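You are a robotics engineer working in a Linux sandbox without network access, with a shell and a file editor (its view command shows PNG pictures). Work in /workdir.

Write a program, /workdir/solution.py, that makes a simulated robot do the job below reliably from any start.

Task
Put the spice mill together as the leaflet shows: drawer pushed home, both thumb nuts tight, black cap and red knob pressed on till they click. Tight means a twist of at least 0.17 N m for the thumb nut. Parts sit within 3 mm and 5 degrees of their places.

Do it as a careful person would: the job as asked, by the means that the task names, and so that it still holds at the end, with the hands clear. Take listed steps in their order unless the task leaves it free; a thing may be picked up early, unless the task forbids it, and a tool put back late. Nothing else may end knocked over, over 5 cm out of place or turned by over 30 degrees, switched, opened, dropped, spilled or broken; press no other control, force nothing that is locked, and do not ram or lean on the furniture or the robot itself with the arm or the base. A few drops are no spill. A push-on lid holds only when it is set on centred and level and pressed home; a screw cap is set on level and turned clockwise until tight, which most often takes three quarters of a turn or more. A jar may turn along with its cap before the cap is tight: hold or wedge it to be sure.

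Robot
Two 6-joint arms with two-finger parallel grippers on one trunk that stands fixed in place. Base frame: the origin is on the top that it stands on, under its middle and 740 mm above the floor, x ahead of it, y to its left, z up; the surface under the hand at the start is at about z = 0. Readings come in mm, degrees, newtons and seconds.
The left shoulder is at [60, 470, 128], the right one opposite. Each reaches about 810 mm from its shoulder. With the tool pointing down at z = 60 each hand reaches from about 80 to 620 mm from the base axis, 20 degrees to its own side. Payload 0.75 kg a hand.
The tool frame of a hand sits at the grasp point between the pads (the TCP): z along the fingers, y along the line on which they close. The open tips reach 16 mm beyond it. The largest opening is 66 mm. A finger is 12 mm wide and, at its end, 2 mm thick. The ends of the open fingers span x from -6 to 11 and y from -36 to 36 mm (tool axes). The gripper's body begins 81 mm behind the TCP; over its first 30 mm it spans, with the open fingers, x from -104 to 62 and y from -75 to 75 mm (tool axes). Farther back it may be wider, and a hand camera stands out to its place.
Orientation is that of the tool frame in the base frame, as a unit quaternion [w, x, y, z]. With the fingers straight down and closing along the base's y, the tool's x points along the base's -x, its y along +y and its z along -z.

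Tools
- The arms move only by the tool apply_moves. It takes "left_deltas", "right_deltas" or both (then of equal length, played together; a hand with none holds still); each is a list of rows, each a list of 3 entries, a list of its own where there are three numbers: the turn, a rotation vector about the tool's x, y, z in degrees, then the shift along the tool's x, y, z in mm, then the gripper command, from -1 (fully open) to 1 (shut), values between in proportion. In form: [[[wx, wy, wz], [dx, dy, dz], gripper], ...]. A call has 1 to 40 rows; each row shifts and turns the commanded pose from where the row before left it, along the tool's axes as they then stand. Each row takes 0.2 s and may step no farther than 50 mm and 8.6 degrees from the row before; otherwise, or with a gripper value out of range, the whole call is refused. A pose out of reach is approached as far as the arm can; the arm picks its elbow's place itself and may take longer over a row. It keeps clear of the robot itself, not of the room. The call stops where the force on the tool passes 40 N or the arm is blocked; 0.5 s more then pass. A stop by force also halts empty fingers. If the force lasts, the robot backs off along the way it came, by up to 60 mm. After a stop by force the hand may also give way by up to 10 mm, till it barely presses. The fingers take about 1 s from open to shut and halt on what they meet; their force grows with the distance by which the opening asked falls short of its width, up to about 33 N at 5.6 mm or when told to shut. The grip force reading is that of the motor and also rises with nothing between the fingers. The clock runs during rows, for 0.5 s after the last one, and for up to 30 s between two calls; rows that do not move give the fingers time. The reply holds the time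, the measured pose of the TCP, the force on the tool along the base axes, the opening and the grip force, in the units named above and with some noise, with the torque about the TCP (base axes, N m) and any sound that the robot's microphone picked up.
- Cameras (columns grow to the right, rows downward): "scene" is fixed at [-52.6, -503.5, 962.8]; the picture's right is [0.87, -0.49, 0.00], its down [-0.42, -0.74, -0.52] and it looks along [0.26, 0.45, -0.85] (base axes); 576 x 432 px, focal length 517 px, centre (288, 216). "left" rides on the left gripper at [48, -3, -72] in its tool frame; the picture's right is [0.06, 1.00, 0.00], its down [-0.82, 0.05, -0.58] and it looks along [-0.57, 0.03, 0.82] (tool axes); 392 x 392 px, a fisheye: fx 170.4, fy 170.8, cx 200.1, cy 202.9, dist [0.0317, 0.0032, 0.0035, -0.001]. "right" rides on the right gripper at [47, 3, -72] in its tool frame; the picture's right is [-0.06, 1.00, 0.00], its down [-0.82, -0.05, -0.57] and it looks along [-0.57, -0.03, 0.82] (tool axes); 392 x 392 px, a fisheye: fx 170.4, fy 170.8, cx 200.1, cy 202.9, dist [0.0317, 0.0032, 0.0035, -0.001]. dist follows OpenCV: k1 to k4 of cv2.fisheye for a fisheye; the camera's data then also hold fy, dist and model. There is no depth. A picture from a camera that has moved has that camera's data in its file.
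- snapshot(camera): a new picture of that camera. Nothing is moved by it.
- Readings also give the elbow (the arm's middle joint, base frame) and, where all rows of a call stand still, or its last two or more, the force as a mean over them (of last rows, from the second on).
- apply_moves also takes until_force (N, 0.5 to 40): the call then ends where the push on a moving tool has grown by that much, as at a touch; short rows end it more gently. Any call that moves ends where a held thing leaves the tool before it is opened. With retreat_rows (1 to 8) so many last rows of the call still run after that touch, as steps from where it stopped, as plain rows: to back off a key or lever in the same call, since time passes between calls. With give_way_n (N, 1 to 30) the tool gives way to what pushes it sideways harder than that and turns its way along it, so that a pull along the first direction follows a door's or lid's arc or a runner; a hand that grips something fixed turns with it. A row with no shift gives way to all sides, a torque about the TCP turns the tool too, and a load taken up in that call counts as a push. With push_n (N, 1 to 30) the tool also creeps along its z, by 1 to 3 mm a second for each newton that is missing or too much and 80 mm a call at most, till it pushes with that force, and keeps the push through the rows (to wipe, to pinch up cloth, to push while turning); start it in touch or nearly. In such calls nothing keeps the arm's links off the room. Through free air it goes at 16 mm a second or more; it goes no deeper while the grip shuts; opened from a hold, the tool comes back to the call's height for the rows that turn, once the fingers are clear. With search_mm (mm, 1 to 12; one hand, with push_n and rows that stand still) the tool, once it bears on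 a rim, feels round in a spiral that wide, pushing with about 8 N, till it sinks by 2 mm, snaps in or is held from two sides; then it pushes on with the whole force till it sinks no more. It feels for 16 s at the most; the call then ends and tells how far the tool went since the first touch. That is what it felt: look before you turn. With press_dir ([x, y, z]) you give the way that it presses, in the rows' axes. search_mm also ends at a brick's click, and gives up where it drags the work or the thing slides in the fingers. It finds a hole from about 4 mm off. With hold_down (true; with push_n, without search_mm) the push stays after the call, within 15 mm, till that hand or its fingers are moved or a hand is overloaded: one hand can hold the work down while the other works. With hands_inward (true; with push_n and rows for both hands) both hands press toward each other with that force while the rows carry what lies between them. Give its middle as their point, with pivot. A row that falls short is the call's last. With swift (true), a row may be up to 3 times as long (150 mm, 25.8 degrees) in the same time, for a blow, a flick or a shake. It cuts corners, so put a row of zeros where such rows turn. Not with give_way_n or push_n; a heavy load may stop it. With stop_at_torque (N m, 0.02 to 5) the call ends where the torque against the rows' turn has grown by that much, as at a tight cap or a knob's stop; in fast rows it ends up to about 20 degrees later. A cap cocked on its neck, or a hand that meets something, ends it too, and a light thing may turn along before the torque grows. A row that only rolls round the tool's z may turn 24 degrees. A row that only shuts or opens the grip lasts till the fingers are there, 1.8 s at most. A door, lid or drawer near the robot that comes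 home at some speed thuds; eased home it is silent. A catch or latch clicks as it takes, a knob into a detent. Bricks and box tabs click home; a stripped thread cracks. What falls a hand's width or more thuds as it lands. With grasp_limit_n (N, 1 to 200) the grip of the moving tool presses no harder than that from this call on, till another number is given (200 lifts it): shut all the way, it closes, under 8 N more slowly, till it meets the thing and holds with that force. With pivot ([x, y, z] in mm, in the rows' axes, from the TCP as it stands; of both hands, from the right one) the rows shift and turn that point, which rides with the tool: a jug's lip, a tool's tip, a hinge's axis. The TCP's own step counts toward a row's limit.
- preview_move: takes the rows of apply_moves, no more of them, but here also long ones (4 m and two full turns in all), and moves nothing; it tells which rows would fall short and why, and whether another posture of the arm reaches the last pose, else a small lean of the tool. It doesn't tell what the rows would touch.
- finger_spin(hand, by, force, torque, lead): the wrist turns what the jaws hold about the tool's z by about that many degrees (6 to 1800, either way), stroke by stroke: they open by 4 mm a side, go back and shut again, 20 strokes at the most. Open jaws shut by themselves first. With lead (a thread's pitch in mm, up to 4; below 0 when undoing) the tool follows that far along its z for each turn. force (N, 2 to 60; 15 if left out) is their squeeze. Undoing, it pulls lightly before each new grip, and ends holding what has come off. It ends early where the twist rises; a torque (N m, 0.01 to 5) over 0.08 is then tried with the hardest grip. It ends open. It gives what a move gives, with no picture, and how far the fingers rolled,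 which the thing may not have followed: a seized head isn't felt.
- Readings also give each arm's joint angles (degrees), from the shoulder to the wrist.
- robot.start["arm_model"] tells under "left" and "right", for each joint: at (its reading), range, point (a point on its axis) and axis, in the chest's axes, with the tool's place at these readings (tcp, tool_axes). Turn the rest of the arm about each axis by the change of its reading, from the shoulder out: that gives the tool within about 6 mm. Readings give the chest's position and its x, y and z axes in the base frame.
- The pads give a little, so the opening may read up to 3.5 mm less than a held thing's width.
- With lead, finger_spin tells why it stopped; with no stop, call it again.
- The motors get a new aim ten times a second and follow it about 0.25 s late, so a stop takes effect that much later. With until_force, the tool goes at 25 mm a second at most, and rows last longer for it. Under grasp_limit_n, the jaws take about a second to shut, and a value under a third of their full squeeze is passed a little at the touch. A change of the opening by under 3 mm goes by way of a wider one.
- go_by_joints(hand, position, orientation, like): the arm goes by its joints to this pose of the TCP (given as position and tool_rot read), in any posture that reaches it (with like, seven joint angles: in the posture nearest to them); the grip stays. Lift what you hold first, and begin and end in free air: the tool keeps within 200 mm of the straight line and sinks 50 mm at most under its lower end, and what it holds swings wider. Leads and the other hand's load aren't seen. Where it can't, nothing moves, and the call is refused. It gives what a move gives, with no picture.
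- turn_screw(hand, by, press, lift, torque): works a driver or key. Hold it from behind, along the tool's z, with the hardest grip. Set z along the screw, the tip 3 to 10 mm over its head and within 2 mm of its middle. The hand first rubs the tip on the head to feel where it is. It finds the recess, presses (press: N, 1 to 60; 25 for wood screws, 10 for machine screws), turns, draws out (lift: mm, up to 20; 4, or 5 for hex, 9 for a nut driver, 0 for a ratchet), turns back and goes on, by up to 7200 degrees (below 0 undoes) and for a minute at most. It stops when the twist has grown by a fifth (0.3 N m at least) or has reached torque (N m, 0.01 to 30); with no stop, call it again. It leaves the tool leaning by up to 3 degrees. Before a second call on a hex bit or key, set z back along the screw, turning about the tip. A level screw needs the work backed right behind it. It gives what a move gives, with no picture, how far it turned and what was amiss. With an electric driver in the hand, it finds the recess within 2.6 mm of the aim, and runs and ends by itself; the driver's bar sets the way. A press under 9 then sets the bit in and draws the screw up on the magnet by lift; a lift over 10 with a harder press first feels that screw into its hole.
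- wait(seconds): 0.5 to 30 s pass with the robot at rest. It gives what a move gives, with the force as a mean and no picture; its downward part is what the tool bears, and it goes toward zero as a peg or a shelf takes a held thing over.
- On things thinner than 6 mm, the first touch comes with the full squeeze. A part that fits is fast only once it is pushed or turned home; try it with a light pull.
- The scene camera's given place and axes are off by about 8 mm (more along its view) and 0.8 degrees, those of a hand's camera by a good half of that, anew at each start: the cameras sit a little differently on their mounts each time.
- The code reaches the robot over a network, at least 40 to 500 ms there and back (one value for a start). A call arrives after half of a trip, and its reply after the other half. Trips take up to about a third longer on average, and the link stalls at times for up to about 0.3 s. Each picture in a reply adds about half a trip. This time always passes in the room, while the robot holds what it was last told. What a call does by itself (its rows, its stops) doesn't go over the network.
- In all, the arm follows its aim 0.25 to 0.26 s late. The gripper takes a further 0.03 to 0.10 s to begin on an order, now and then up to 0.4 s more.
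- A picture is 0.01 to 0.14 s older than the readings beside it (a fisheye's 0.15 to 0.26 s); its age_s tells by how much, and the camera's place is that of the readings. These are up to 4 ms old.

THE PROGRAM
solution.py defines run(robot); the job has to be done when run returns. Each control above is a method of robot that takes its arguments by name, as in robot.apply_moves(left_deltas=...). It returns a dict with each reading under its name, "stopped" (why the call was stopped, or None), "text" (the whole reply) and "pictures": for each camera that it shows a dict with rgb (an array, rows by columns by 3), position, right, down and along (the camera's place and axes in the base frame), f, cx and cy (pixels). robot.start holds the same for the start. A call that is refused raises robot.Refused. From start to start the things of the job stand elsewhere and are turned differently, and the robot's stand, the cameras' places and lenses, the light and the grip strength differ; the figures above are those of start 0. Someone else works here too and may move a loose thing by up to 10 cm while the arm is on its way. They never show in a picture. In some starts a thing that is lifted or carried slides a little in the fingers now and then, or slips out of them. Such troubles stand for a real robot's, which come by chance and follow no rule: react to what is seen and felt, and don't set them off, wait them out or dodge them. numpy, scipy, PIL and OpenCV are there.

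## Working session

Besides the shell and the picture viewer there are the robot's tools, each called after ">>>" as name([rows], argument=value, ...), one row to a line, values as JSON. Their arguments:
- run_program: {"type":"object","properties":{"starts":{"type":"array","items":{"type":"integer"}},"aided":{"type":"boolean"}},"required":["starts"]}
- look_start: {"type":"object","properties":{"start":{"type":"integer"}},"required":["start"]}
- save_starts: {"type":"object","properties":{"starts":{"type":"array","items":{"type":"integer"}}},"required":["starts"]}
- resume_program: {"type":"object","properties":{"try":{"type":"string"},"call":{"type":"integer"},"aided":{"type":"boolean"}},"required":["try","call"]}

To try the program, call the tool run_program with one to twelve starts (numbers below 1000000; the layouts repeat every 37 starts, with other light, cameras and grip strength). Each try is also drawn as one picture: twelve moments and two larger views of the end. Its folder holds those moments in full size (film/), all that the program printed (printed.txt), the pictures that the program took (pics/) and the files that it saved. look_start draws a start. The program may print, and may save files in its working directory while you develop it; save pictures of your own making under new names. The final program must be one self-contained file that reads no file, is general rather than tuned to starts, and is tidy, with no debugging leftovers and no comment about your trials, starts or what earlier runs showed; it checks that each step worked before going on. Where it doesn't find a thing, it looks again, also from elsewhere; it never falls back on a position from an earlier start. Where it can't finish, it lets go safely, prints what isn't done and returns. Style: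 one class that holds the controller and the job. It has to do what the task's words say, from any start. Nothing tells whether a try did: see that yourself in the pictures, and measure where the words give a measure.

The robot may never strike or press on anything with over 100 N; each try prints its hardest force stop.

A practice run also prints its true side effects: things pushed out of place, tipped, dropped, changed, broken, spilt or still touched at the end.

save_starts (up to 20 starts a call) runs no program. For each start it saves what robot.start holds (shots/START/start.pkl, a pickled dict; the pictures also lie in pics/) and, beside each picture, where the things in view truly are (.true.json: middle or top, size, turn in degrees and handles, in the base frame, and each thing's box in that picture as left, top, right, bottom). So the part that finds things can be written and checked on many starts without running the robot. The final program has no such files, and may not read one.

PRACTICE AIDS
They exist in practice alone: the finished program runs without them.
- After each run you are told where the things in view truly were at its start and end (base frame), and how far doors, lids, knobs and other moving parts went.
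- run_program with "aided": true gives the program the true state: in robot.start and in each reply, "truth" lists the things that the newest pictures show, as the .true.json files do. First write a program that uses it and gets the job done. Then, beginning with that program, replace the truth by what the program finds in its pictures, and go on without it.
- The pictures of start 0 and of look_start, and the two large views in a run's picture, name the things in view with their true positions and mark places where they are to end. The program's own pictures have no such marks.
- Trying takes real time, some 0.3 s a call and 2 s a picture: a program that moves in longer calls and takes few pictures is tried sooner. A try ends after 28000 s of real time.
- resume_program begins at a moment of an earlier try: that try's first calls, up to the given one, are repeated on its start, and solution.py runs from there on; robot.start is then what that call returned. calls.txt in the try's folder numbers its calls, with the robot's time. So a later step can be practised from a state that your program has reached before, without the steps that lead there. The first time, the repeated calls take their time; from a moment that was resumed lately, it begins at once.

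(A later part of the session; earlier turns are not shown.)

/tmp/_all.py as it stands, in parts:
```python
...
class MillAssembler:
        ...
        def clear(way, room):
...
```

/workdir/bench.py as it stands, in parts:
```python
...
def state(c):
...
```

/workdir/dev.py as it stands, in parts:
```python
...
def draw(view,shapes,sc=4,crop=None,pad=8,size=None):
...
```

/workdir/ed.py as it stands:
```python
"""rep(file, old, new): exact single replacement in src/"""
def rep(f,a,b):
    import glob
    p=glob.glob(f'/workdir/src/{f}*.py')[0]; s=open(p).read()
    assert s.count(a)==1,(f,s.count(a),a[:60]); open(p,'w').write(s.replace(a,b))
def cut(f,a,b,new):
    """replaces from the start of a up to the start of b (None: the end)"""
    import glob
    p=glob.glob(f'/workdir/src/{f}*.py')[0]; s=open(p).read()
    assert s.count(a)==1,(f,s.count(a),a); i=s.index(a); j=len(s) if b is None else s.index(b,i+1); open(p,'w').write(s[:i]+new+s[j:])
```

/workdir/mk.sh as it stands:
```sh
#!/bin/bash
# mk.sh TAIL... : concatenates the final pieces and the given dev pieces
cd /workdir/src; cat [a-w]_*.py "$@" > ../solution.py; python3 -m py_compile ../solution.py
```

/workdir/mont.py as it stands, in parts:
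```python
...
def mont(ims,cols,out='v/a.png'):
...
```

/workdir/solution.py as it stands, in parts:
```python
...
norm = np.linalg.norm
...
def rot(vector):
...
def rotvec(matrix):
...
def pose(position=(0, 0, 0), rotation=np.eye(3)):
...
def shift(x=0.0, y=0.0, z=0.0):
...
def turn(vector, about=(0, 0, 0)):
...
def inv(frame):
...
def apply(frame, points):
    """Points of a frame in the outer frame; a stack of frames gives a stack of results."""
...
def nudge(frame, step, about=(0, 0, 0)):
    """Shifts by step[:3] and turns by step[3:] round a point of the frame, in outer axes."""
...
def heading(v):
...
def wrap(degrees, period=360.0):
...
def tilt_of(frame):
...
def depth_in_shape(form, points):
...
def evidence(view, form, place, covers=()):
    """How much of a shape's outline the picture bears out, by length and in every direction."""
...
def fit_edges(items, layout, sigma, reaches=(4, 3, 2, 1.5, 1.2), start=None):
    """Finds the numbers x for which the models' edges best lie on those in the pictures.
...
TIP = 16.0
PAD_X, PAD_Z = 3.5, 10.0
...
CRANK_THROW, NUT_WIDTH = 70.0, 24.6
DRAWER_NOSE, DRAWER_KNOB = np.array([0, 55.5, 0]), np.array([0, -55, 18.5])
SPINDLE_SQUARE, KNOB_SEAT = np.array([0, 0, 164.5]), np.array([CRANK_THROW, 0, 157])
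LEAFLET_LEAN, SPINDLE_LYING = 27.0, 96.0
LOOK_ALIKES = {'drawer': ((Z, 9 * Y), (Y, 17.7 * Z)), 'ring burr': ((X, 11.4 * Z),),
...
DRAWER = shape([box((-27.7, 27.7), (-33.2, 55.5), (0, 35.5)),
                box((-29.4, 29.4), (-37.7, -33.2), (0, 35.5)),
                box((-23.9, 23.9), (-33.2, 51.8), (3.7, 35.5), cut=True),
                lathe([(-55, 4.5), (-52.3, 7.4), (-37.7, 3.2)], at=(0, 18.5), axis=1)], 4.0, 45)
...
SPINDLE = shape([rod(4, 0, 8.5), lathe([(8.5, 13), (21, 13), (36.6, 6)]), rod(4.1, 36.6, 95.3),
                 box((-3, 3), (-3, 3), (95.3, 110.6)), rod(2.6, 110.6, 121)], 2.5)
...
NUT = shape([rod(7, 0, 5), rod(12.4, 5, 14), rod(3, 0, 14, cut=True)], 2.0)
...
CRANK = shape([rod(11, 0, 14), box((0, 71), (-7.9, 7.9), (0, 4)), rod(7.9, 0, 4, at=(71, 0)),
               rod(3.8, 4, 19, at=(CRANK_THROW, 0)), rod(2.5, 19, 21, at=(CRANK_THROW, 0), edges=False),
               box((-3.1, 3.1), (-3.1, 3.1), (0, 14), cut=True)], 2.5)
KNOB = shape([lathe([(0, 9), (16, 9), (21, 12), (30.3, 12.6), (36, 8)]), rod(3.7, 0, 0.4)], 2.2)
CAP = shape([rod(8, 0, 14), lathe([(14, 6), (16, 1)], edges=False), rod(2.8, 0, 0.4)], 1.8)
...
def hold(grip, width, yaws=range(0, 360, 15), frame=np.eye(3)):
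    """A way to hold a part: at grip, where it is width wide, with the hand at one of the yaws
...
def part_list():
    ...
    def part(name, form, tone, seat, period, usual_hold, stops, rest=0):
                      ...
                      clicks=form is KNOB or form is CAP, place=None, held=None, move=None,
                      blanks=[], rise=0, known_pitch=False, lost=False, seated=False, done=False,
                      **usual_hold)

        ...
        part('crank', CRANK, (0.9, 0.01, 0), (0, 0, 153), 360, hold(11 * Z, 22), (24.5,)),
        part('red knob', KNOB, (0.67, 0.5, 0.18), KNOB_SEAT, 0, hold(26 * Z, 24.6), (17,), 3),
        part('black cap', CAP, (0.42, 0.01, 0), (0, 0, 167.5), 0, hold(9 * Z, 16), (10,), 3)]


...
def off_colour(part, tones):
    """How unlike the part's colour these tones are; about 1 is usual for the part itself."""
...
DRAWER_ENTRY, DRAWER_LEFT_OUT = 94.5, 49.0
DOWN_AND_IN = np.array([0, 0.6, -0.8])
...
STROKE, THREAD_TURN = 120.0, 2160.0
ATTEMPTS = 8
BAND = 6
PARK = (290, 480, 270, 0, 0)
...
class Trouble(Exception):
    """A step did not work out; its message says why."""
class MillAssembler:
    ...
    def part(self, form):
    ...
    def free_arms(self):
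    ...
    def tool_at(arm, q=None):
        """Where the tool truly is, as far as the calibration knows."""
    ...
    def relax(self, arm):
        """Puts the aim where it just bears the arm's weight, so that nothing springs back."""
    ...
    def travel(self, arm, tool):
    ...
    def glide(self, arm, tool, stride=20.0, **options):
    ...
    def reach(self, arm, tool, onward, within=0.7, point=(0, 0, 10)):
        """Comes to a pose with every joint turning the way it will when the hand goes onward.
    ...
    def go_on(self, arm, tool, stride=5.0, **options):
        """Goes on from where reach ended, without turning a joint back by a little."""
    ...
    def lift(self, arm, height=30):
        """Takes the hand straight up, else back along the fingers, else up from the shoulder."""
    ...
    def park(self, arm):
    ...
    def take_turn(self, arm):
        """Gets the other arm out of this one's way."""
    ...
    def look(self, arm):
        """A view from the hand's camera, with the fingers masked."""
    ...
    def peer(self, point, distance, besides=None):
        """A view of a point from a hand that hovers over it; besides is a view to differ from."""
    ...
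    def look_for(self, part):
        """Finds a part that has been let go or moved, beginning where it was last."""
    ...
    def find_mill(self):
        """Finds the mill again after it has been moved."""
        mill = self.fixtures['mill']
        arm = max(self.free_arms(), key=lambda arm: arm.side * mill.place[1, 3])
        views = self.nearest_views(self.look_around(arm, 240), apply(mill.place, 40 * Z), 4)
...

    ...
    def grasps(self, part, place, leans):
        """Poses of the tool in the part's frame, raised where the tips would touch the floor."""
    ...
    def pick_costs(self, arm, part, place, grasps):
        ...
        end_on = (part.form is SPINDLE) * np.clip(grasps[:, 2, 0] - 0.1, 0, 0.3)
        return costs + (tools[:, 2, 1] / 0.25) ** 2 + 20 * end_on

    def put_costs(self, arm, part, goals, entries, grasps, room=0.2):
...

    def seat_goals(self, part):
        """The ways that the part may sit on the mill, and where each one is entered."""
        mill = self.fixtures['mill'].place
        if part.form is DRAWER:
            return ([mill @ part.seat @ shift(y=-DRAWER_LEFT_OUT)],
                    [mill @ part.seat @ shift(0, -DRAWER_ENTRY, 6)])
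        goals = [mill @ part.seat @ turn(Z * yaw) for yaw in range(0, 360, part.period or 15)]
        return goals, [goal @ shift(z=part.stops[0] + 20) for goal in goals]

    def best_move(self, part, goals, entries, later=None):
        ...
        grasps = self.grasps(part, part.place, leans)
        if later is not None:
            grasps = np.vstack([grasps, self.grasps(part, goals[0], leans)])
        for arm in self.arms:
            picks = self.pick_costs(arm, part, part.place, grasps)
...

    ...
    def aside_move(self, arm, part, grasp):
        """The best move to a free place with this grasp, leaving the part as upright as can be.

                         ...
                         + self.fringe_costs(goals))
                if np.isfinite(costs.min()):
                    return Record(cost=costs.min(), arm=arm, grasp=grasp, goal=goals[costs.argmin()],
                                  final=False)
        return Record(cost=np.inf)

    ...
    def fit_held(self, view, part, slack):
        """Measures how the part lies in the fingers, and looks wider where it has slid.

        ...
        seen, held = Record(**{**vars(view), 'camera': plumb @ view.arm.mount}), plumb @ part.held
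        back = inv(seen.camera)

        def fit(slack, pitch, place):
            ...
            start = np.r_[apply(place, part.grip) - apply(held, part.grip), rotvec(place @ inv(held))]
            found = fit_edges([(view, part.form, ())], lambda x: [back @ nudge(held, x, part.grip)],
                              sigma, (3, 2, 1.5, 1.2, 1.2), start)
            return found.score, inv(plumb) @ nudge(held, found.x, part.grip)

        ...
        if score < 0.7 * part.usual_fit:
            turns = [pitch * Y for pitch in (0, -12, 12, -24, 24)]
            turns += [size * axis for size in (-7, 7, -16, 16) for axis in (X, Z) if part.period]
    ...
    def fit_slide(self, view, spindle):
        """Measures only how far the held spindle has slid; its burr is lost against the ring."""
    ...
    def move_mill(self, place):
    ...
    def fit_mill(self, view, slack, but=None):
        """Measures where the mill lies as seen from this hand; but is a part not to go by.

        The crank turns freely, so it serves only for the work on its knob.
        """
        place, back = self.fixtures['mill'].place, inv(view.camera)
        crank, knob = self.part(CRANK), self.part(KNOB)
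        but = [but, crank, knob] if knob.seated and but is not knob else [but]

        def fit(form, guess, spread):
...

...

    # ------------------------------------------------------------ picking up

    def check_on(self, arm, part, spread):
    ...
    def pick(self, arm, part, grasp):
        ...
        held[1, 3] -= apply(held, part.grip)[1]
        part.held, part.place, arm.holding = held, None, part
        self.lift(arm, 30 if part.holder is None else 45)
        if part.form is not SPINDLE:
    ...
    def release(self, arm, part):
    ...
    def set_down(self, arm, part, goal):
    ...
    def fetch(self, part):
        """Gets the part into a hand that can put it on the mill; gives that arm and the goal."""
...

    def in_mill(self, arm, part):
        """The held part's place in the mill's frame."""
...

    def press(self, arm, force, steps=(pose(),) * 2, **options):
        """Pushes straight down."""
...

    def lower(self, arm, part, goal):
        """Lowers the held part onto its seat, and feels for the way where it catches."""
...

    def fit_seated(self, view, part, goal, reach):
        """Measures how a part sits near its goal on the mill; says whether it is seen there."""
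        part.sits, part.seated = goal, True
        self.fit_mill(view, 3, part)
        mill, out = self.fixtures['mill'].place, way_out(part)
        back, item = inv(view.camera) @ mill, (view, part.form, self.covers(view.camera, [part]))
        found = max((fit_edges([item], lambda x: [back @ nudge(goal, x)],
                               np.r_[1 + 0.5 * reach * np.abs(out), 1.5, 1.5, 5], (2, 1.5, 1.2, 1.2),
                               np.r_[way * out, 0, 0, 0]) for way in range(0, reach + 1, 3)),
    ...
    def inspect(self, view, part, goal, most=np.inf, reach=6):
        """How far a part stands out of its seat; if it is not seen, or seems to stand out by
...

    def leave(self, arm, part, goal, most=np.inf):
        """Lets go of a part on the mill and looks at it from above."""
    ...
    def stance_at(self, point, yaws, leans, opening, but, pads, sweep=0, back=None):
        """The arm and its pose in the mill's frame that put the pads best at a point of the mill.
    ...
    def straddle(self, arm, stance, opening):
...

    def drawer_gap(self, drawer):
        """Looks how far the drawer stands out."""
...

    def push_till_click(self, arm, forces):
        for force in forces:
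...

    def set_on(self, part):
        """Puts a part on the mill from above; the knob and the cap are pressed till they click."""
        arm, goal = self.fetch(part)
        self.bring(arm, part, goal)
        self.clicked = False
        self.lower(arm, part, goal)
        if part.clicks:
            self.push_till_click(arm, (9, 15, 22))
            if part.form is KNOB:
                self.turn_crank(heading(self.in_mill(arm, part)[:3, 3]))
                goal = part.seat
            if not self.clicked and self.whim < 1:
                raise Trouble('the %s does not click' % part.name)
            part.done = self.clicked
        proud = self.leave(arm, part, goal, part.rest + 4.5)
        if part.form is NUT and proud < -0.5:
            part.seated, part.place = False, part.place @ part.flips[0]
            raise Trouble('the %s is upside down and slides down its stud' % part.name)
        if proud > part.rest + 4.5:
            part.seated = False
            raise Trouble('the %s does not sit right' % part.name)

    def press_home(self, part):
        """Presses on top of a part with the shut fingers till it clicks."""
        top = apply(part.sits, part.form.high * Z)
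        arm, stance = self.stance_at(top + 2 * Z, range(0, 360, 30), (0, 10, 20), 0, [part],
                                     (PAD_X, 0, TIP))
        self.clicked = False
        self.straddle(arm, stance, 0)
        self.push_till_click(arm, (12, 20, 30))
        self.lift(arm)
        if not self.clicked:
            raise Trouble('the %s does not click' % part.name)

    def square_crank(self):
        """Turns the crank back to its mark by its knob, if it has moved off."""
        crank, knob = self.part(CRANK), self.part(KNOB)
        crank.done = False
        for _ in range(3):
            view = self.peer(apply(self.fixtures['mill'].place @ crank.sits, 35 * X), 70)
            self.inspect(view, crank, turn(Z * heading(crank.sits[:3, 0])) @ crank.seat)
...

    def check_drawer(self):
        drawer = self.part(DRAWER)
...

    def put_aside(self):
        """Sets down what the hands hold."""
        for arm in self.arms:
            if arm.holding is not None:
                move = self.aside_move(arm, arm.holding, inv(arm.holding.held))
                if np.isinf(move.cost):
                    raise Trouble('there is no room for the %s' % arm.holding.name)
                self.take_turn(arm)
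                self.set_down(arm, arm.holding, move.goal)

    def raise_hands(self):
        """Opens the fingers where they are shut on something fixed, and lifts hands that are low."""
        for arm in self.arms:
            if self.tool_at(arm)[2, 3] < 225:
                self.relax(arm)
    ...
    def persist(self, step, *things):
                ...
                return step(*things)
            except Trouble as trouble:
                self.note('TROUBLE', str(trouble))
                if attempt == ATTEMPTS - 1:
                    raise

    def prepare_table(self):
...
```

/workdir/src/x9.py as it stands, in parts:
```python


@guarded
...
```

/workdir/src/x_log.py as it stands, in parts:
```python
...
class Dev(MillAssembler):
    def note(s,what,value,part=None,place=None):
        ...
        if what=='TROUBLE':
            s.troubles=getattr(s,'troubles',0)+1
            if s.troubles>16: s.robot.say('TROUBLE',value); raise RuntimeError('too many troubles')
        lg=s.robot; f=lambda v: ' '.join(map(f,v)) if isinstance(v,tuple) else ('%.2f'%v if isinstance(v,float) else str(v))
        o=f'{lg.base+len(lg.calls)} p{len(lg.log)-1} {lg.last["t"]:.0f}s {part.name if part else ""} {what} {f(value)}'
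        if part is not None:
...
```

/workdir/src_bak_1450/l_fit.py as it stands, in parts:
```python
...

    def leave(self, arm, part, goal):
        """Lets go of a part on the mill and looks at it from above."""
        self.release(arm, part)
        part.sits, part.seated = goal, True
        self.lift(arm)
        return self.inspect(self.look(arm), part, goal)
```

```bash
cd /workdir && cp -r src src_bak_2030 && cat > /tmp/e.py <<'EOF'
from ed import *
rep('f_',"SPINDLE_SQUARE, KNOB_SEAT = np.array([0, 0, 164.5]), np.array([CRANK_THROW, 0, 157])\n",
"SPINDLE_SQUARE, KNOB_ON_CRANK = np.array([0, 0, 164.5]), shift(CRANK_THROW, 0, 4)\nDROOPING_CRANK = shift(z=153) @ turn(3.5 * Y, 6 * Z)\n")
rep('f_',"(0.67, 0.5, 0.18), KNOB_SEAT, 0, hold(26 * Z, 24.6), (17,), 3),","(0.67, 0.5, 0.18), (CRANK_THROW, 0, 157), 0, hold(26 * Z, 24.6),\n             (17,), 3),")
rep('f_',"blanks=[], rise=0, known_pitch=False, lost=False, seated=False, done=False,\n                      **usual_hold)",
"blanks=[], rise=0, known_pitch=False, askew=False, lost=False, seated=False,\n                      done=False, **usual_hold)")
# planning
rep('j_',"""        return costs + (tools[:, 2, 1] / 0.25) ** 2 + 20 * end_on
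""","""        tips = apply(grasps, [(x, side * (part.width / 2 + y), TIP) for x in (-1.1, 8.5)
                              for side in (-1, 1) for y in (2.5, 6, 10)])
        fouling = depth_in_shape(part.form, tips.reshape(-1, 3)).reshape(len(tips), -1).max(1)
        return costs + (tools[:, 2, 1] / 0.25) ** 2 + 20 * end_on + 2 * np.clip(fouling + 2, 0, 2)
""")
rep('j_',"""        mill = self.fixtures['mill'].place
        if part.form is DRAWER:
            return ([mill @ part.seat @ shift(y=-DRAWER_LEFT_OUT)],
                    [mill @ part.seat @ shift(0, -DRAWER_ENTRY, 6)])
        goals = [mill @ part.seat @ turn(Z * yaw) for yaw in range(0, 360, part.period or 15)]
""","""        seat = self.seat_of(part)
        if part.form is DRAWER:
            return [seat @ shift(y=-DRAWER_LEFT_OUT)], [seat @ shift(0, -DRAWER_ENTRY, 6)]
        goals = [seat @ turn(Z * yaw) for yaw in range(0, 360, part.period or 15)]
""")
rep('j_',"""    def seat_goals(self, part):""","""    def seat_of(self, part):
        return self.fixtures['mill'].place @ part.seat

    def seat_goals(self, part):""")
rep('j_',"""                if later is not None:
                    costs = costs + later[:, None]
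""","""                side_on = 20 * np.maximum(-grasps[rows, 2, 0] - 0.5, 0)
                costs = costs + (side_on if later is None else later[:, None])
""")
# held fit
rep('k_',"        back = inv(seen.camera)\n","        back, item = inv(seen.camera), (view, part.form, self.covers(view.camera))\n")
rep('k_',"""            found = fit_edges([(view, part.form, ())], lambda x: [back @ nudge(held, x, part.grip)],
                              sigma, (3, 2, 1.5, 1.2, 1.2), start)""","""            found = fit_edges([item], lambda x: [back @ nudge(held, x, part.grip)], sigma,
                              (3, 2, 1.5, 1.2, 1.2), start)""")
rep('k_',"for pitch in (0, -12, 12, -24, 24)]","for pitch in range(-48, 49, 12)]")
rep('k_',"""        The crank turns freely, so it serves only for the work on its knob.
""","""        Nor does the crank serve, for it turns freely.
""")
rep('k_',"""        crank, knob = self.part(CRANK), self.part(KNOB)
        but = [but, crank, knob] if knob.seated and but is not knob else [but]
""","""        but = [but, self.part(CRANK), self.part(KNOB)]
""")
rep('k_',"""    # ------------------------------------------------------------ picking up
""","""    def move_crank(self, sits):
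        \"\"\"Notes how the crank, and with it the knob's seat, now lies on the mill.\"\"\"
        knob = self.part(KNOB)
        self.part(CRANK).sits = sits
        knob.sits = knob.seat = sits @ KNOB_ON_CRANK
        self.move_mill(self.fixtures['mill'].place)

    def fit_crank(self, view, yaws):
        \"\"\"Measures where the crank points, from each of these headings; says whether it is seen.\"\"\"
        crank, knob = self.part(CRANK), self.part(KNOB)
        mill, held = self.fixtures['mill'].place, view.arm.holding
        back, covers = inv(view.camera) @ mill, self.covers(view.camera, [crank, knob])
        if held is not None:
            covers.append((held.form, inv(view.arm.mount) @ held.held))

        def fit(yaw):
            rest = turn(Z * yaw) @ DROOPING_CRANK
            items = [(view, CRANK, covers + [(KNOB, back @ rest @ KNOB_ON_CRANK)] * knob.seated)]
            items += [(view, KNOB, covers)] * knob.seated
            found = fit_edges(items, lambda x: [back @ nudge(rest, x, 6 * Z) @ frame
                                                for frame in (pose(), KNOB_ON_CRANK)],
                              (0.7, 0.7, 0.6, 0.8, 0.8, 5), (3, 2, 1.5, 1.2))
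            sits = nudge(rest, found.x, 6 * Z)
            merit = evidence(view, CRANK, back @ sits, items[0][2])
            if knob.seated:
                tones = self.tones([view], apply(mill @ sits @ KNOB_ON_CRANK, KNOB.core), 4)
                merit -= 0.01 * min(off_colour(knob, np.median(tones, axis=0)), 25)
            return merit, sits

        merit, sits = max(map(fit, yaws), key=lambda entry: entry[0])
        self.note('crank', (merit, heading(sits[:3, 0])), crank)
        if merit > CRANK_SEEN:
            self.move_crank(sits)
        return merit > CRANK_SEEN

    # ------------------------------------------------------------ picking up
""")
rep('g_',"ATTEMPTS = 8\n","CRANK_SEEN = 0.15\nATTEMPTS = 8\n")
rep('k_',"        part.held, part.place, arm.holding = held, None, part\n","        part.held, part.place, part.askew, arm.holding = held, None, False, part\n")
rep('k_',"""gives that arm and the goal.\"\"\"""","""gives that arm and the
        goal, as seen from the part's seat.\"\"\"""")
rep('k_',"""            if np.isfinite(costs.min()):
                return arm, inv(self.fixtures['mill'].place) @ goals[costs.argmin()]
            self.put_aside()
""","""            if np.isfinite(costs.min()) and not part.askew:
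                return arm, inv(self.seat_of(part)) @ goals[costs.argmin()]
            part.askew = False
            self.put_aside()
""")
# fitting
cut('l_',"    def in_mill(","    def press(",'''    def tool_for(self, part, goal):
        """The tool's pose that has the held part at a goal, which is given from its seat."""
        return self.seat_of(part) @ goal @ inv(part.held)

    def follow_crank(self, view):
        """Keeps the knob's seat on the crank, which may have swung."""
        yaw = heading(self.part(CRANK).sits[:3, 0])
        if not self.fit_crank(view, yaw + np.arange(-12, 13, 4)):
            self.fit_crank(view, range(0, 360, 5))
        if abs(wrap(heading(self.part(CRANK).sits[:3, 0]) - yaw)) > 15:
            raise Trouble('the crank has swung round')

    def measure(self, arm, part, goal, slack=2.0):
        """Looks where the held part is; gives its pose against a goal."""
        view = self.look(arm)
        if part.form is SPINDLE:
            a = self.fit_slide(view, part)
            if a < 0.045 and part.holder is not None:
                raise Trouble('the spindle has shifted in the fingers')
        else:
            a = self.fit_held(view, part, slack / 2)
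        b = self.fit_mill(view, slack)
        if part.form is KNOB:
            self.follow_crank(view)
        miss = inv(self.seat_of(part) @ goal) @ self.tool_at(arm) @ part.held
        self.note('measure', (a, b, miss[:3, 3], rotvec(miss)), part)
        return miss

    def align(self, arm, part, goal, within, onward=-Z, point=0 * Z):
        """Brings a point of the held part in line with a goal, by eye."""
        for _ in range(3):
            self.reach(arm, self.tool_for(part, goal), self.seat_of(part)[:3, :3] @ onward, 1.2,
                       apply(part.held, point))
            miss = self.measure(arm, part, goal)
            if norm(np.cross(apply(miss, point) - point, onward)) < within and norm(rotvec(miss)) < 1.8:
                return

''')
cut('l_',"    def lower(","    def fit_seated(",'''    def way_left(self, arm, part, goal):
        """Looks how far the held part is over a goal, and that it is going on straight."""
        miss = self.measure(arm, part, goal)
        if tilt_of(miss) > 13:
            part.askew = part.form is not SPINDLE
            raise Trouble('the %s has turned in the fingers' % part.name)
        if norm(miss[:2, 3]) > 5:
            raise Trouble('the %s comes down beside its seat' % part.name)
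        return miss[2, 3]

    def lower(self, arm, part, goal):
        """Lowers the held part onto its seat, and feels for the way where it catches."""
        goal, self.clicked = goal @ shift(z=part.rest), False
        for count in range(6):
            if count % 2:
                self.press(arm, 8, search_mm=3)
            else:
                self.go_on(arm, self.tool_for(part, goal @ shift(z=-3)),
                           until_force=min(7 + 1.5 * norm(arm.force), 38))
            if self.clicked and part.clicks or self.way_left(arm, part, goal) < 3:
                return
        raise Trouble('the %s does not go down' % part.name)

    def bring(self, arm, part, goal):
        if part.form is SPINDLE and part.holder is None:
            self.park(arm)
            a = self.fit_held(self.look(arm), part, 3.0)
            self.note('parked', a, part)
        self.travel(arm, self.tool_for(part, goal @ shift(z=part.stops[0] + 14)))
        self.measure(arm, part, goal, 5)
        for stop in part.stops:
            self.align(arm, part, goal @ shift(z=stop + 3), 0.6 if part.width < 30 else 0.9)

''')
rep('l_',"""        part.sits, part.seated = goal, True
        self.fit_mill(view, 3, part)
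""","""        part.sits, part.seated = goal, True
        self.fit_mill(view, 3, part)
        if part.form is KNOB:
            self.follow_crank(view)
            goal = part.seat
""")
cut('l_',"    def leave(",None,'''    def leave(self, arm, part, goal):
        """Lets go of a part on the mill."""
        self.release(arm, part)
        part.sits, part.seated = part.seat @ goal, True
        self.lift(arm)
''')
# drawer
cut('n_',"        mill = self.fixtures['mill']\n        entry =","    def drawer_gap(",'''        entry = shift(0, -DRAWER_ENTRY, 0.8) @ turn(-2 * X, DRAWER_NOSE)
        self.travel(arm, self.tool_for(drawer, shift(0, -14, 36) @ entry))
        self.measure(arm, drawer, entry, 5)
        self.align(arm, drawer, entry, 1.0, DOWN_AND_IN, DRAWER_NOSE)
        for step in (shift(y=17) @ entry @ turn(X, DRAWER_NOSE), goal @ shift(z=0.8)):
            for _ in range(2):
                self.go_on(arm, self.tool_for(drawer, step))
                short = -self.measure(arm, drawer, step, 4)[1, 3]
                if short < 6:
                    break
            else:
                break
        if step[1, 3] - short < entry[1, 3] + 10:
            for back in (3, 10):
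                self.relax(arm)
                self.glide(arm, self.tool_for(drawer, shift(y=-back) @ entry), 8)
            raise Trouble('the drawer does not go into its slot')
        self.leave(arm, drawer, shift(y=step[1, 3] - short))
        self.inspect(self.look(arm), drawer, drawer.sits)

''')
# job
cut('p_',"    def push_till_click(","    def check_drawer(",'''    def set_on(self, part):
        """Puts a part on the mill from above; the knob and the cap are pressed till they click."""
        arm, goal = self.fetch(part)
        self.bring(arm, part, goal)
        self.lower(arm, part, goal)
        for force in (9, 15, 22):
            if part.clicks and not self.clicked:
                self.press(arm, force, [pose()] * 12)
                if not self.clicked:
                    self.way_left(arm, part, goal)
        if part.clicks and not self.clicked and self.whim < 1:
            raise Trouble('the %s does not click' % part.name)
        part.done = part.clicks and self.clicked
        self.leave(arm, part, goal)
        if part.done:
            return
        proud = self.inspect(self.look(arm), part, part.sits, part.rest + 4.5)
        if part.form is NUT and proud < -0.5:
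            part.seated, part.place = False, part.place @ part.flips[0]
            raise Trouble('the %s is upside down and slides down its stud' % part.name)
        if proud > part.rest + 4.5:
            part.seated = False
            raise Trouble('the %s does not sit right' % part.name)

    def check_stud(self, nut):
        """Notes a nut that has got away as seated if it is on its stud; the thread may hold it."""
        self.look_for(nut)
        place = nut.place
        if (norm(apply(place, NUT.middle) - apply(self.seat_of(nut), 11 * Z)) < 14
                and not 30 < tilt_of(place) < 150):
            with suppress(Trouble):
                proud = self.inspect(self.peer(place[:3, 3], 60), nut, nut.seat)
                if (-1 if tilt_of(place) > 90 else -3) < proud < nut.rest + 4.5:
                    return
            nut.place, nut.seated, nut.lost = place, False, False

    def press_home(self, part):
        """Presses on top of a part with the shut fingers till it clicks."""
        top = apply(part.sits, part.form.high * Z)
        arm, stance = self.stance_at(top + 2 * Z, range(0, 360, 30), (0, 10, 20), 0, [part],
                                     (PAD_X, 0, TIP))
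        self.clicked = False
        self.straddle(arm, stance, 0)
        for force in (12, 20, 30):
            if not self.clicked:
                self.press(arm, force, [pose()] * 12)
        part.done = self.clicked
        self.lift(arm)
        if not part.done:
            self.inspect(self.peer(apply(part.place, part.form.middle), 70), part, part.seat)
            raise Trouble('the %s does not click' % part.name)

    def find_crank(self):
        """Looks which way the crank points."""
        view, crank = None, self.part(CRANK)
        for _ in range(4):
            view = self.peer(apply(self.fixtures['mill'].place @ crank.sits, (25, 0, 15)), 60, view)
            self.fit_mill(view, 5)
            if self.fit_crank(view, range(0, 360, 5)):
                return heading(crank.sits[:3, 0])
        raise Trouble('the crank is not seen on the spindle')

    def square_crank(self):
        """Turns the crank back to its mark by its knob, if it has moved off."""
        crank, knob = self.part(CRANK), self.part(KNOB)
        mark = apply(DROOPING_CRANK @ KNOB_ON_CRANK, knob.usual_hold['grip'])
        crank.done = False
        for count in range(10):
            yaw = self.find_crank()
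            if abs(yaw) < 1.5 + 0.3 * count:
                crank.done = True
                return
            if abs(yaw) > 10:
                twist = -np.clip(yaw, -30, 30)
                self.pinch(rot(Z * yaw) @ mark, range(0, 360, 30), 40, [knob], twist)
            else:
                twist = -yaw
                self.pinch(mark, (0, 180), 40 + 2.5 * abs(yaw), [knob])
            self.move_crank(turn(Z * twist) @ crank.sits)
        raise Trouble('the crank does not stay at its mark')

    def install(self, part):
        """Does the leaflet's step for a part, or what is left of it."""
        form = part.form
        if form is NUT and part.lost:
            self.check_stud(part)
        if form is CRANK and not part.seated and len(self.free_arms()) == 2:
            self.square_spindle()
        if form is CAP and not part.seated and len(self.free_arms()) == 2:
            self.find_crank()
        if not part.seated:
            (self.slide_in if form is DRAWER else self.set_on)(part)
        if form is DRAWER:
            self.push_home(part)
        elif form is NUT:
            self.screw_down(part)
        elif form is CRANK:
            self.move_crank(turn(Z * heading(part.sits[:3, 0])) @ DROOPING_CRANK)
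        elif part.clicks and not part.done:
            self.press_home(part)
        part.done = True

''')
cut('p_',"    def put_aside(","    def raise_hands(",'''    def put_aside(self):
        """Sets down what the hands hold, if need be with the fingertips on the table."""
        for arm in self.arms:
            for slack in (0, 12, None):
                if arm.holding is None:
                    break
                if slack is None:
                    raise Trouble('there is no room for the %s' % arm.holding.name)
                move = self.aside_move(arm, arm.holding, inv(arm.holding.held) @ shift(z=-slack))
                if np.isfinite(move.cost):
                    self.take_turn(arm)
                    self.set_down(arm, arm.holding, move.goal)

''')
rep('p_',"""            except Trouble as trouble:
                self.note('TROUBLE', str(trouble))
                if attempt == ATTEMPTS - 1:
                    raise
""","""            except (Trouble, self.robot.Refused, ValueError, cv2.error) as trouble:
                self.note('TROUBLE', str(trouble))
                reason = str(trouble)
        raise Trouble(reason)
""")
rep('x_log',"""            s.troubles=getattr(s,'troubles',0)+1
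""","""            s.troubles=getattr(s,'troubles',0)+1
            import sys,traceback
            if not isinstance(sys.exc_info()[1],Trouble): s.robot.say('TROUBLE-BUG',traceback.format_exc()[-700:])
""")
EOF
PYTHONPATH=. python3 /tmp/e.py && ./mk.sh x_log.py x9.py && grep -n "in_mill\|KNOB_SEAT\|turn_crank\|push_till" solution.py; cat off.py | head -40; cat b_held.py; ls /tmp/bench | wc -l
```

```text
"""offline replay helpers"""
import glob,pickle,sys,time,json
from mont import mont,load
src=''.join(open(f).read() for f in sorted(glob.glob('/workdir/src/[a-w]_*.py')))
open('/tmp/_all.py','w').write(src); exec(compile(src,'/tmp/_all.py','exec'))
np.set_printoptions(precision=2,suppress=True,linewidth=200)
class Replay:
    def __init__(s,d): s.start=d['start']; s.d=d
    def snapshot(s,camera): return {'pictures':{camera:s.l['pic']}}
def view_of(m,l):
    arm=m.arms[l['cam']=='right']; m.read(arm,l['read']); m.robot.l=l; v=m.look(arm); v.l=l; v.tag=l['tag']; return v
def offline(run):
    d=load(run); m=MillAssembler(Replay(d)); m.d=d
    for arm in m.arms:
        vs=[]
        for p,w in [(d['start']['pictures'][arm.name],d['start'][arm.name+'_width'])]+[(l['pic'],l['read'][arm.name+'_width']) for l in d['log'] if l['cam']==arm.name and l['tag']=='fing']:
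            v=prepare(p); v.width=w; vs.append(v)
        arm.mount,sc=find_mount(vs,arm.mount)
    m.views=[view_of(m,l) for l in d['log'] if l['tag']=='survey']
    T={}
    for t in d['start']['truth']+[t for l in d['log'] if l['tag']=='survey' for t in l['truth'] or []]: T[t['name'],round(t['centre'][0]/30) if t['name']=='thumb nut' else 0,round(t['centre'][1]/30) if t['name']=='thumb nut' else 0]=t
    m.truth=list(T.values()); return m
def true_place(m,name):
    t=[t for t in m.truth if t['name']==name][0]; P=pose([*t['centre'][:2],0],rot(Z*t['yaw']))
    return P@shift(0,27.5) if 'body' in name else P
def draw(view,shapes,sc=4,crop=None,pad=8,size=None):
    pts=[project(view.lens,apply(pl,visible_edges(view,f,pl,[(a,b) for a,b in shapes if b is not pl])[0])) for f,pl in shapes]
    if crop is None:
        a=np.vstack(pts) if sum(map(len,pts)) else np.array([[0,0],[391,391.]]); lo=np.maximum(a.min(0)-pad,0).astype(int); hi=np.minimum(a.max(0)+pad,view.rgb.shape[1::-1]).astype(int); crop=(*lo,*hi)
    if size: sc=size/max(crop[2]-crop[0],crop[3]-crop[1])
    im=(view.rgb[crop[1]:crop[3],crop[0]:crop[2],::-1]**.8*255).astype(np.uint8); im=cv2.resize(im,None,fx=sc,fy=sc,interpolation=cv2.INTER_CUBIC)
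    for k,p in enumerate(pts):
        for u in (p-crop[:2]+0.5)*sc-0.5: cv2.circle(im,(int(u[0]*16),int(u[1]*16)),12,[(0,255,0),(255,255,0),(255,0,255),(0,255,255)][k%4],-1,cv2.LINE_AA,4)
    return im
STARTS=(2,5,9,10,13,15,19,23,25,26,27,32)
FIX={'mill':MILL,'works board':WORKS_BOARD,'crank board':CRANK_BOARD,'leaflet':LEAFLET}
def calibrated(s):
    m=offline(f'9.{s}'); arms,fx=pickle.load(open(f'/tmp/cal{s}.pkl','rb'))
    for a,(o,b,g,mt) in zip(m.arms,arms): a.offsets,a.base,a.grey,a.mount=o,b,g,mt
    m.fixtures={n:Record(name=n,form=FIX[n],place=p) for n,p in fx.items()}
from bench import *
from collections import defaultdict
def shape_of(c,form):
    key=[k for k,f in FORMS.items() if f is form][0]; return [q for k,q in c['l']['shapes'] if k==key]
seqs=[]
for c in items('(burr|hopper|bridge|nut|spacer|crank|knob|cap) (shut|held|measure)'):
    if c['what']=='shut': seqs.append([])
    if seqs: seqs[-1].append(c)
    if len(seqs)>1 and c['what']=='shut':
        s=seqs.pop(0)
        ms=[c for c in s if c['what']=='measure']
        if not ms: continue
        m,p,v=state(s[0]); 
        at=np.array(re.search(r'@\[(.*?)\]',s[0]['line'])[1].split(),float)
        place=min((s[0]['l']['camera']@q for q in shape_of(s[0],p.form)),key=lambda q:norm(apply(q,p.form.middle)-at))
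        tool=s[0]['l']['camera']@inv(s[0]['l']['mount']); H0=inv(tool)@place; H1=inv(tool)@m.level(place)
        o=''
        for c in ms[:5]:
            l=c['l']; mill=shape_of(c,MILL)[0]; T=inv(mill)@inv(l['mount']); est=inv(mill)@l['shapes'][-1][1]
            tr=min(((np.array(a.split(),float),int(t)) for a,t in re.findall(r'true\[(.*?)\] y\S+ t(\d+)',c['line'])),key=lambda e:norm(e[0]-apply(est,p.form.middle)),default=None)
            if tr is None: continue
            last=(tr[1],tilt_of(est),tilt_of(T@H0),tilt_of(T@H1),norm((apply(est,p.form.middle)-tr[0])[:2]),np.degrees(np.arcsin((l['mount']@l['shapes'][-1][1])[0,2])))
            if c is ms[min(1,len(ms)-1)]: print(s[0]['run'],c['i'],p.name.replace(' ','_'),round(tilt_of(place)),*np.round(last,1))
19
```

```bash
cd /workdir && python3 bench.py 041 >/dev/null; cat > b_crank.py <<'EOF'
from bench import *
rows=[]
for c in items('knob (measure|inspect)|cap (measure|inspect)|crank inspect'):
    if not re.match(sys.argv[1],c['run']): continue
    m,p,v=state(c); l=c['l']; T={t['name']:t for t in l['truth'] or []}
    if 'mill crank' not in T or 'spice mill body' not in T: continue
    crank,knob=m.part(CRANK),m.part(KNOB)
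    if c['name']=='crank' and not c['last']: continue
    if c['what']=='measure': v.arm.holding=p; p.held=l['mount']@l['shapes'][-1][1]; p.place=None
    elif p is knob: knob.seated=True; knob.sits=knob.seat; m.move_mill(c['mill'])
    try: ms=m.fit_mill(v,5)
    except Trouble: print(c['run'],c['i'],'mill lost'); continue
    out=[]; m.note=lambda w,val,*a: out.append(val)
    t0=time.time(); m.fit_crank(v,range(0,360,5)); dt=time.time()-t0
    b=T['spice mill body']; M=pose([*b['centre'][:2],0],rot(Z*b['yaw']))@shift(0,27.5); ty=wrap(T['mill crank']['yaw']-b['yaw']); 
    best=out[0]; err=apply(crank.sits,CRANK.middle)-apply(inv(M),T['mill crank']['centre'])
    out.clear(); m.fit_crank(v,[y for y in range(0,360,5) if abs(wrap(y-ty))>25]); 
    rows.append((best[0],wrap(best[1]-ty),out[0][0],*err))
    if abs(rows[-1][1])>2 or best[0]<.2 or out[0][0]>.15: print(c['run'],c['i'],c['name'],c['what'],'mill %.2f'%ms,np.round(rows[-1],2),'true',ty,'false at %.0f'%out[0][1],'%.1fs'%dt)
r=np.array(rows); print(len(r),'merit pct',np.percentile(r[:,0],[2,10,50]),'false',np.percentile(r[:,2],[50,90,100]),'yaw sd',np.std(np.clip(r[:,1],-4,4)),'err',np.median(r[:,3:],0),np.std(np.clip(r[:,3:],-4,4),0))
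EOF
timeout 550 python3 b_crank.py '41|39' 2>&1 | tail -n 40
```

```text
41.22 208 red knob measure mill 0.28 [ 0.13 -0.06  0.03 -2.64 -1.46  4.69] true 1.0 false at 62 0.5s
41.22 209 red knob measure mill 0.29 [ 0.15  0.04  0.02 -2.64 -1.46  4.69] true 1.0 false at 63 0.5s
41.22 210 red knob measure mill 0.28 [ 0.18 -0.3   0.01 -1.87 -0.26 -0.13] true 1.0 false at -48 0.4s
41.22 211 red knob measure mill 0.30 [ 0.16  1.98  0.01 -0.69  0.97 -0.37] true -2.0 false at 43 0.4s
41.22 222 black cap measure mill 0.27 [ 0.26  2.03 -0.14 -0.59 -0.66  2.31] true -3.0 false at 103 0.9s
41.22 224 crank inspect mill 0.25 [ 0.16  0.67 -0.04 -0.64 -0.78  0.83] true -3.0 false at 26 1.1s
41.24 199 red knob measure mill 0.28 [ 0.3  -2.01  0.16  0.08 -0.42  1.61] true 0.0 false at -150 0.9s
41.24 200 red knob measure mill 0.29 [ 0.32 -0.57  0.18 -0.    0.38  1.42] true 0.0 false at -122 0.9s
41.24 201 red knob measure mill 0.29 [ 0.31 -0.46  0.18  0.2   0.45  0.99] true 0.0 false at -153 0.9s
41.24 202 red knob measure mill 0.29 [ 0.41 -0.4   0.19 -0.05  0.8   0.89] true 0.0 false at -83 0.8s
41.24 214 black cap inspect mill 0.27 [ 0.16 -0.12 -0.19 -0.46  0.95  0.85] true -1.0 false at 173 1.1s
41.24 215 crank inspect mill 0.27 [ 0.09  0.95 -0.1   0.04  1.03  1.68] true -1.0 false at 127 1.1s
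41.24 218 crank inspect mill 0.27 [ 0.1  -0.   -0.14  0.45  0.12  1.68] true 0.0 false at -76 1.2s
41.5 185 red knob measure mill 0.33 [ 0.38  1.01  0.19 -0.04 -0.76  0.75] true 0.0 false at 173 0.9s
41.5 186 red knob measure mill 0.34 [ 0.45  0.73  0.22  0.13 -0.85  1.39] true 0.0 false at 174 0.9s
41.5 187 red knob measure mill 0.35 [ 0.4   1.57  0.17 -1.19 -1.99 -1.18] true -2.0 false at 171 0.9s
41.5 188 red knob measure mill 0.36 [ 0.31  0.56  0.15 -0.83 -1.82 -1.92] true -7.0 false at 176 0.9s
41.5 193 red knob measure mill 0.36 [ 0.25  0.94  0.2  -2.25  0.32 -1.65] true -16.0 false at -94 0.9s
41.5 194 red knob measure mill 0.37 [ 0.26  0.94  0.19 -2.33  0.31 -1.69] true -16.0 false at -85 0.9s
41.5 195 red knob measure mill 0.37 [ 0.25  0.89  0.19 -2.35  0.35 -1.67] true -16.0 false at -86 0.9s
41.5 196 red knob measure mill 0.36 [ 0.25  1.26  0.19 -2.22  0.48 -1.79] true -16.0 false at -84 0.9s
41.5 198 red knob inspect mill 0.32 [ 0.    2.57 -0.11  1.32 13.26 -0.49] true -22.0 false at -75 1.1s
41.5 199 red knob inspect mill 0.31 [-0.08  1.7  -0.13  1.32 13.26 -0.49] true -22.0 false at 57 1.2s
41.5 200 red knob inspect mill 0.30 [ 0.1   0.25 -0.05  1.32 13.26 -0.49] true -22.0 false at -46 1.0s
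41.5 217 red knob measure mill 0.32 [ 0.46  2.44  0.17 -0.44 -1.23 -0.06] true -22.0 false at -101 0.9s
41.5 218 red knob measure mill 0.32 [ 0.43  2.5   0.16 -0.37 -0.97  0.18] true -22.0 false at -94 0.9s
41.5 219 red knob measure mill 0.32 [ 0.44  2.56  0.16 -0.48 -0.95  0.1 ] true -22.0 false at -95 0.8s
41.5 220 red knob measure mill 0.32 [ 0.39  2.26  0.13 -0.68 -0.73 -0.28] true -21.0 false at 175 0.8s
41.5 221 red knob measure mill 0.31 [ 0.37  3.89  0.12 -0.9   0.08  0.35] true -23.0 false at -178 0.8s
41.5 224 red knob inspect mill 0.32 [ 0.26  2.16 -0.07 -0.76 -1.31  0.01] true -32.0 false at 8 1.1s
41.8 189 red knob measure mill 0.26 [0.1  6.91 0.04 0.26 0.63 2.68] true 0.0 false at 172 0.9s
41.8 196 black cap measure mill 0.25 [ 0.14 -0.26 -0.15 -0.15  4.34  1.68] true 1.0 false at 176 1.1s
41.8 197 black cap measure mill 0.28 [ 0.02  1.42 -0.13 -0.15  4.34  1.68] true 1.0 false at -173 1.1s
41.8 198 black cap measure mill 0.28 [ 0.11  2.37 -0.15 -0.15  4.34  1.68] true 1.0 false at -178 1.1s
41.8 199 black cap measure mill 0.29 [ 0.14  2.47 -0.15 -0.15  4.34  1.68] true 1.0 false at -164 1.1s
41.8 200 black cap measure mill 0.29 [ 0.02 -0.77 -0.13 -0.15  4.34  3.68] true 2.0 false at -155 1.1s
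41.8 201 black cap inspect mill 0.24 [ 0.03 -0.43 -0.15 -0.15  4.34  2.68] true 1.0 false at 174 1.2s
41.8 202 crank inspect mill 0.27 [ 0.1   9.61 -0.09 -0.15  4.34  2.68] true 1.0 false at -85 1.2s
41.8 205 crank inspect mill 0.29 [ 0.08  7.6  -0.1  -0.31  5.33  2.68] true -1.0 false at -84 1.2s
88 merit pct [0.01 0.1  0.27] false [-0.03  0.19  0.24] yaw sd 1.220474060892234 err [-0.44  0.13  1.15] [1.03 1.66 1.42]
```

```bash
cd /workdir && cat > b_crank2.py <<'EOF'
from bench import *
want=[tuple(a.split(':')) for a in sys.argv[1:]]; ims=[]
for c in items('knob (measure|inspect)|cap (measure|inspect)|crank inspect'):
    if (c['run'],str(c['i'])) not in want: continue
    m,p,v=state(c); l=c['l']; crank,knob=m.part(CRANK),m.part(KNOB)
    if c['what']=='measure': v.arm.holding=p; p.held=l['mount']@l['shapes'][-1][1]; p.place=None
    m.fit_mill(v,5); import __main__; 
    out=[]; m.note=lambda w,val,*a: out.append(val)
    m.fit_crank.__globals__['CRANK_SEEN']=-1; m.fit_crank(v,range(0,360,5))
    b=inv(v.camera); im=draw(v,[(CRANK,b@crank.place)]+[(KNOB,b@knob.place)]*knob.seated,crop=(60,20,340,300),size=480)
    tn=np.median(m.tones([v],apply(m.seat_of(knob),KNOB.core),4),axis=0)
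    cv2.putText(im,f"{c['run']} {c['i']} {np.round(out[0],2)} {tn}",(3,14),0,.5,(0,255,255)); ims.append(im)
mont(ims,4)
EOF
python3 b_crank2.py 41.8:189 41.8:197 41.8:202 41.8:205 41.24:215 41.22:208 41.5:186 41.5:217
```

```text
Traceback (most recent call last):
  File "/workdir/b_crank2.py", line 10, in <module>
    b=inv(v.camera); im=draw(v,[(CRANK,b@crank.place)]+[(KNOB,b@knob.place)]*knob.seated,crop=(60,20,340,300),size=480)
                                                              ~^~~~~~~~~~~
ValueError: matmul: Input operand 1 does not have enough dimensions (has 0, gufunc core with signature (n?,k),(k,m?)->(n?,m?) requires 1)
```

View /workdir/v/a.png

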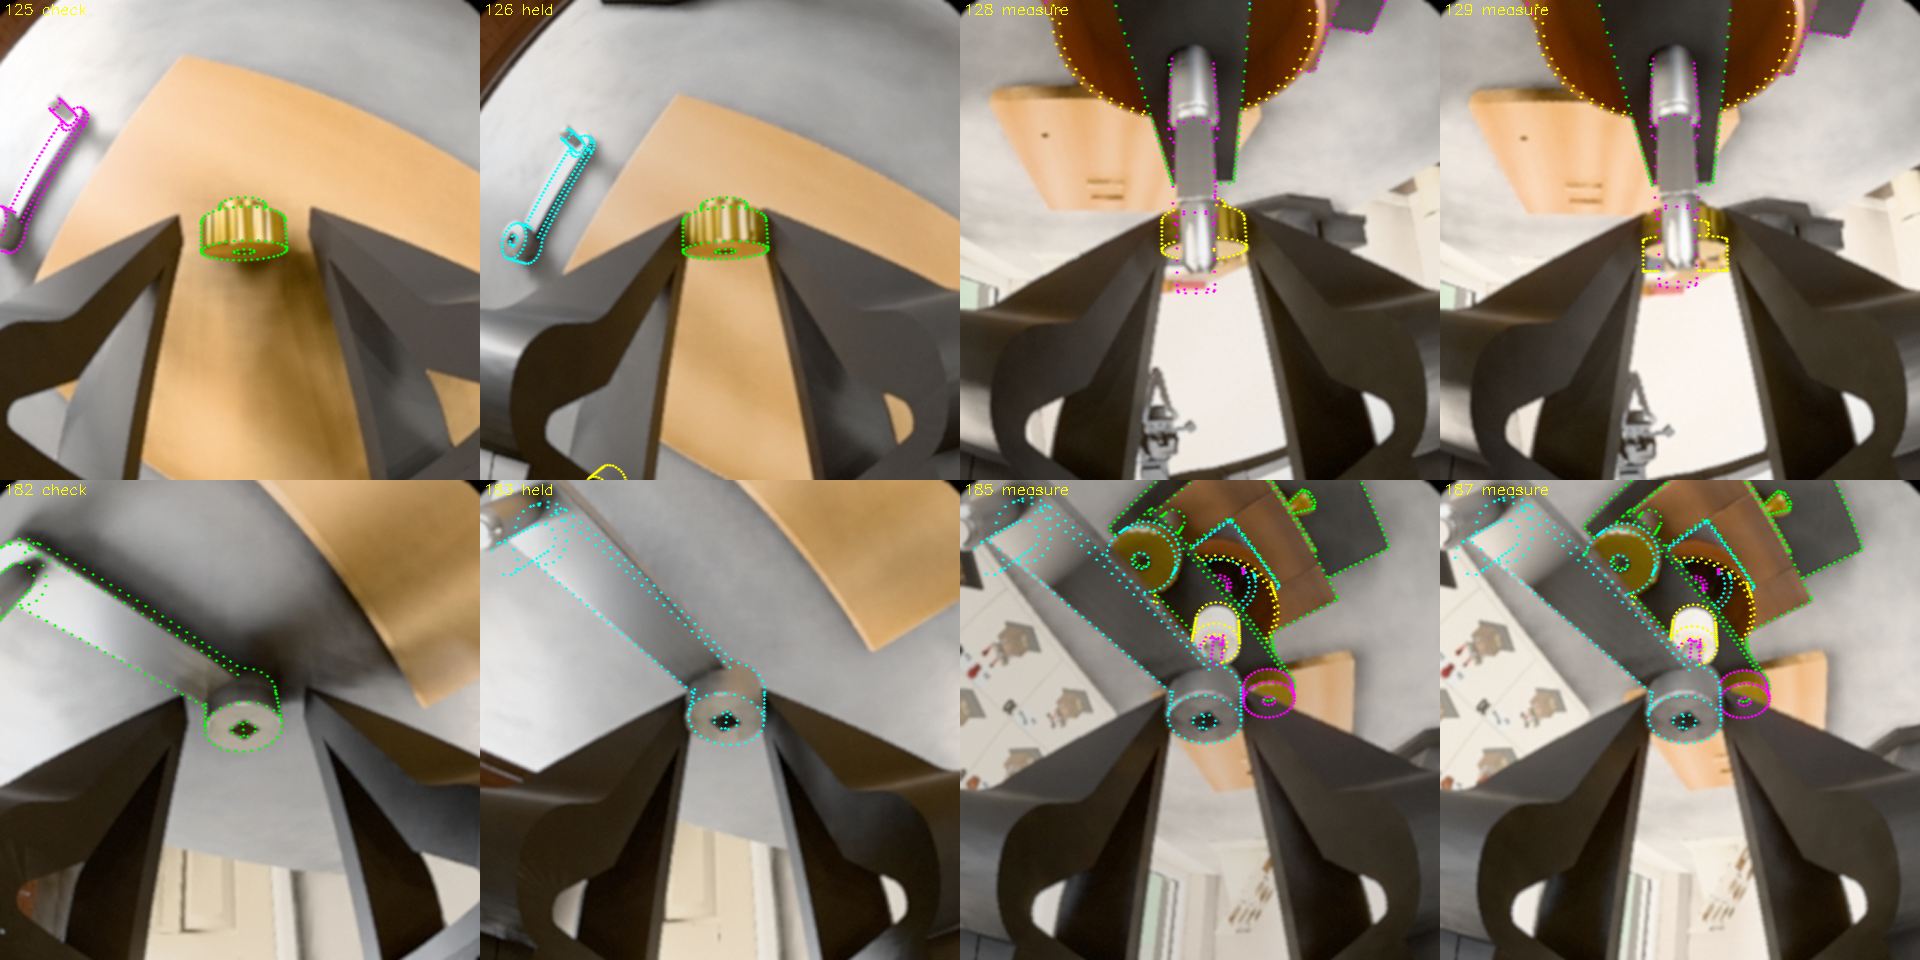

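```bash
cd /workdir && sed -i 's/b@knob.place/b@m.seat_of(knob)/' b_crank2.py && python3 b_crank2.py 41.8:189 41.8:197 41.8:202 41.8:205 41.24:215 41.22:208 41.5:186 41.5:217 && echo ok
```

```text
ok
```

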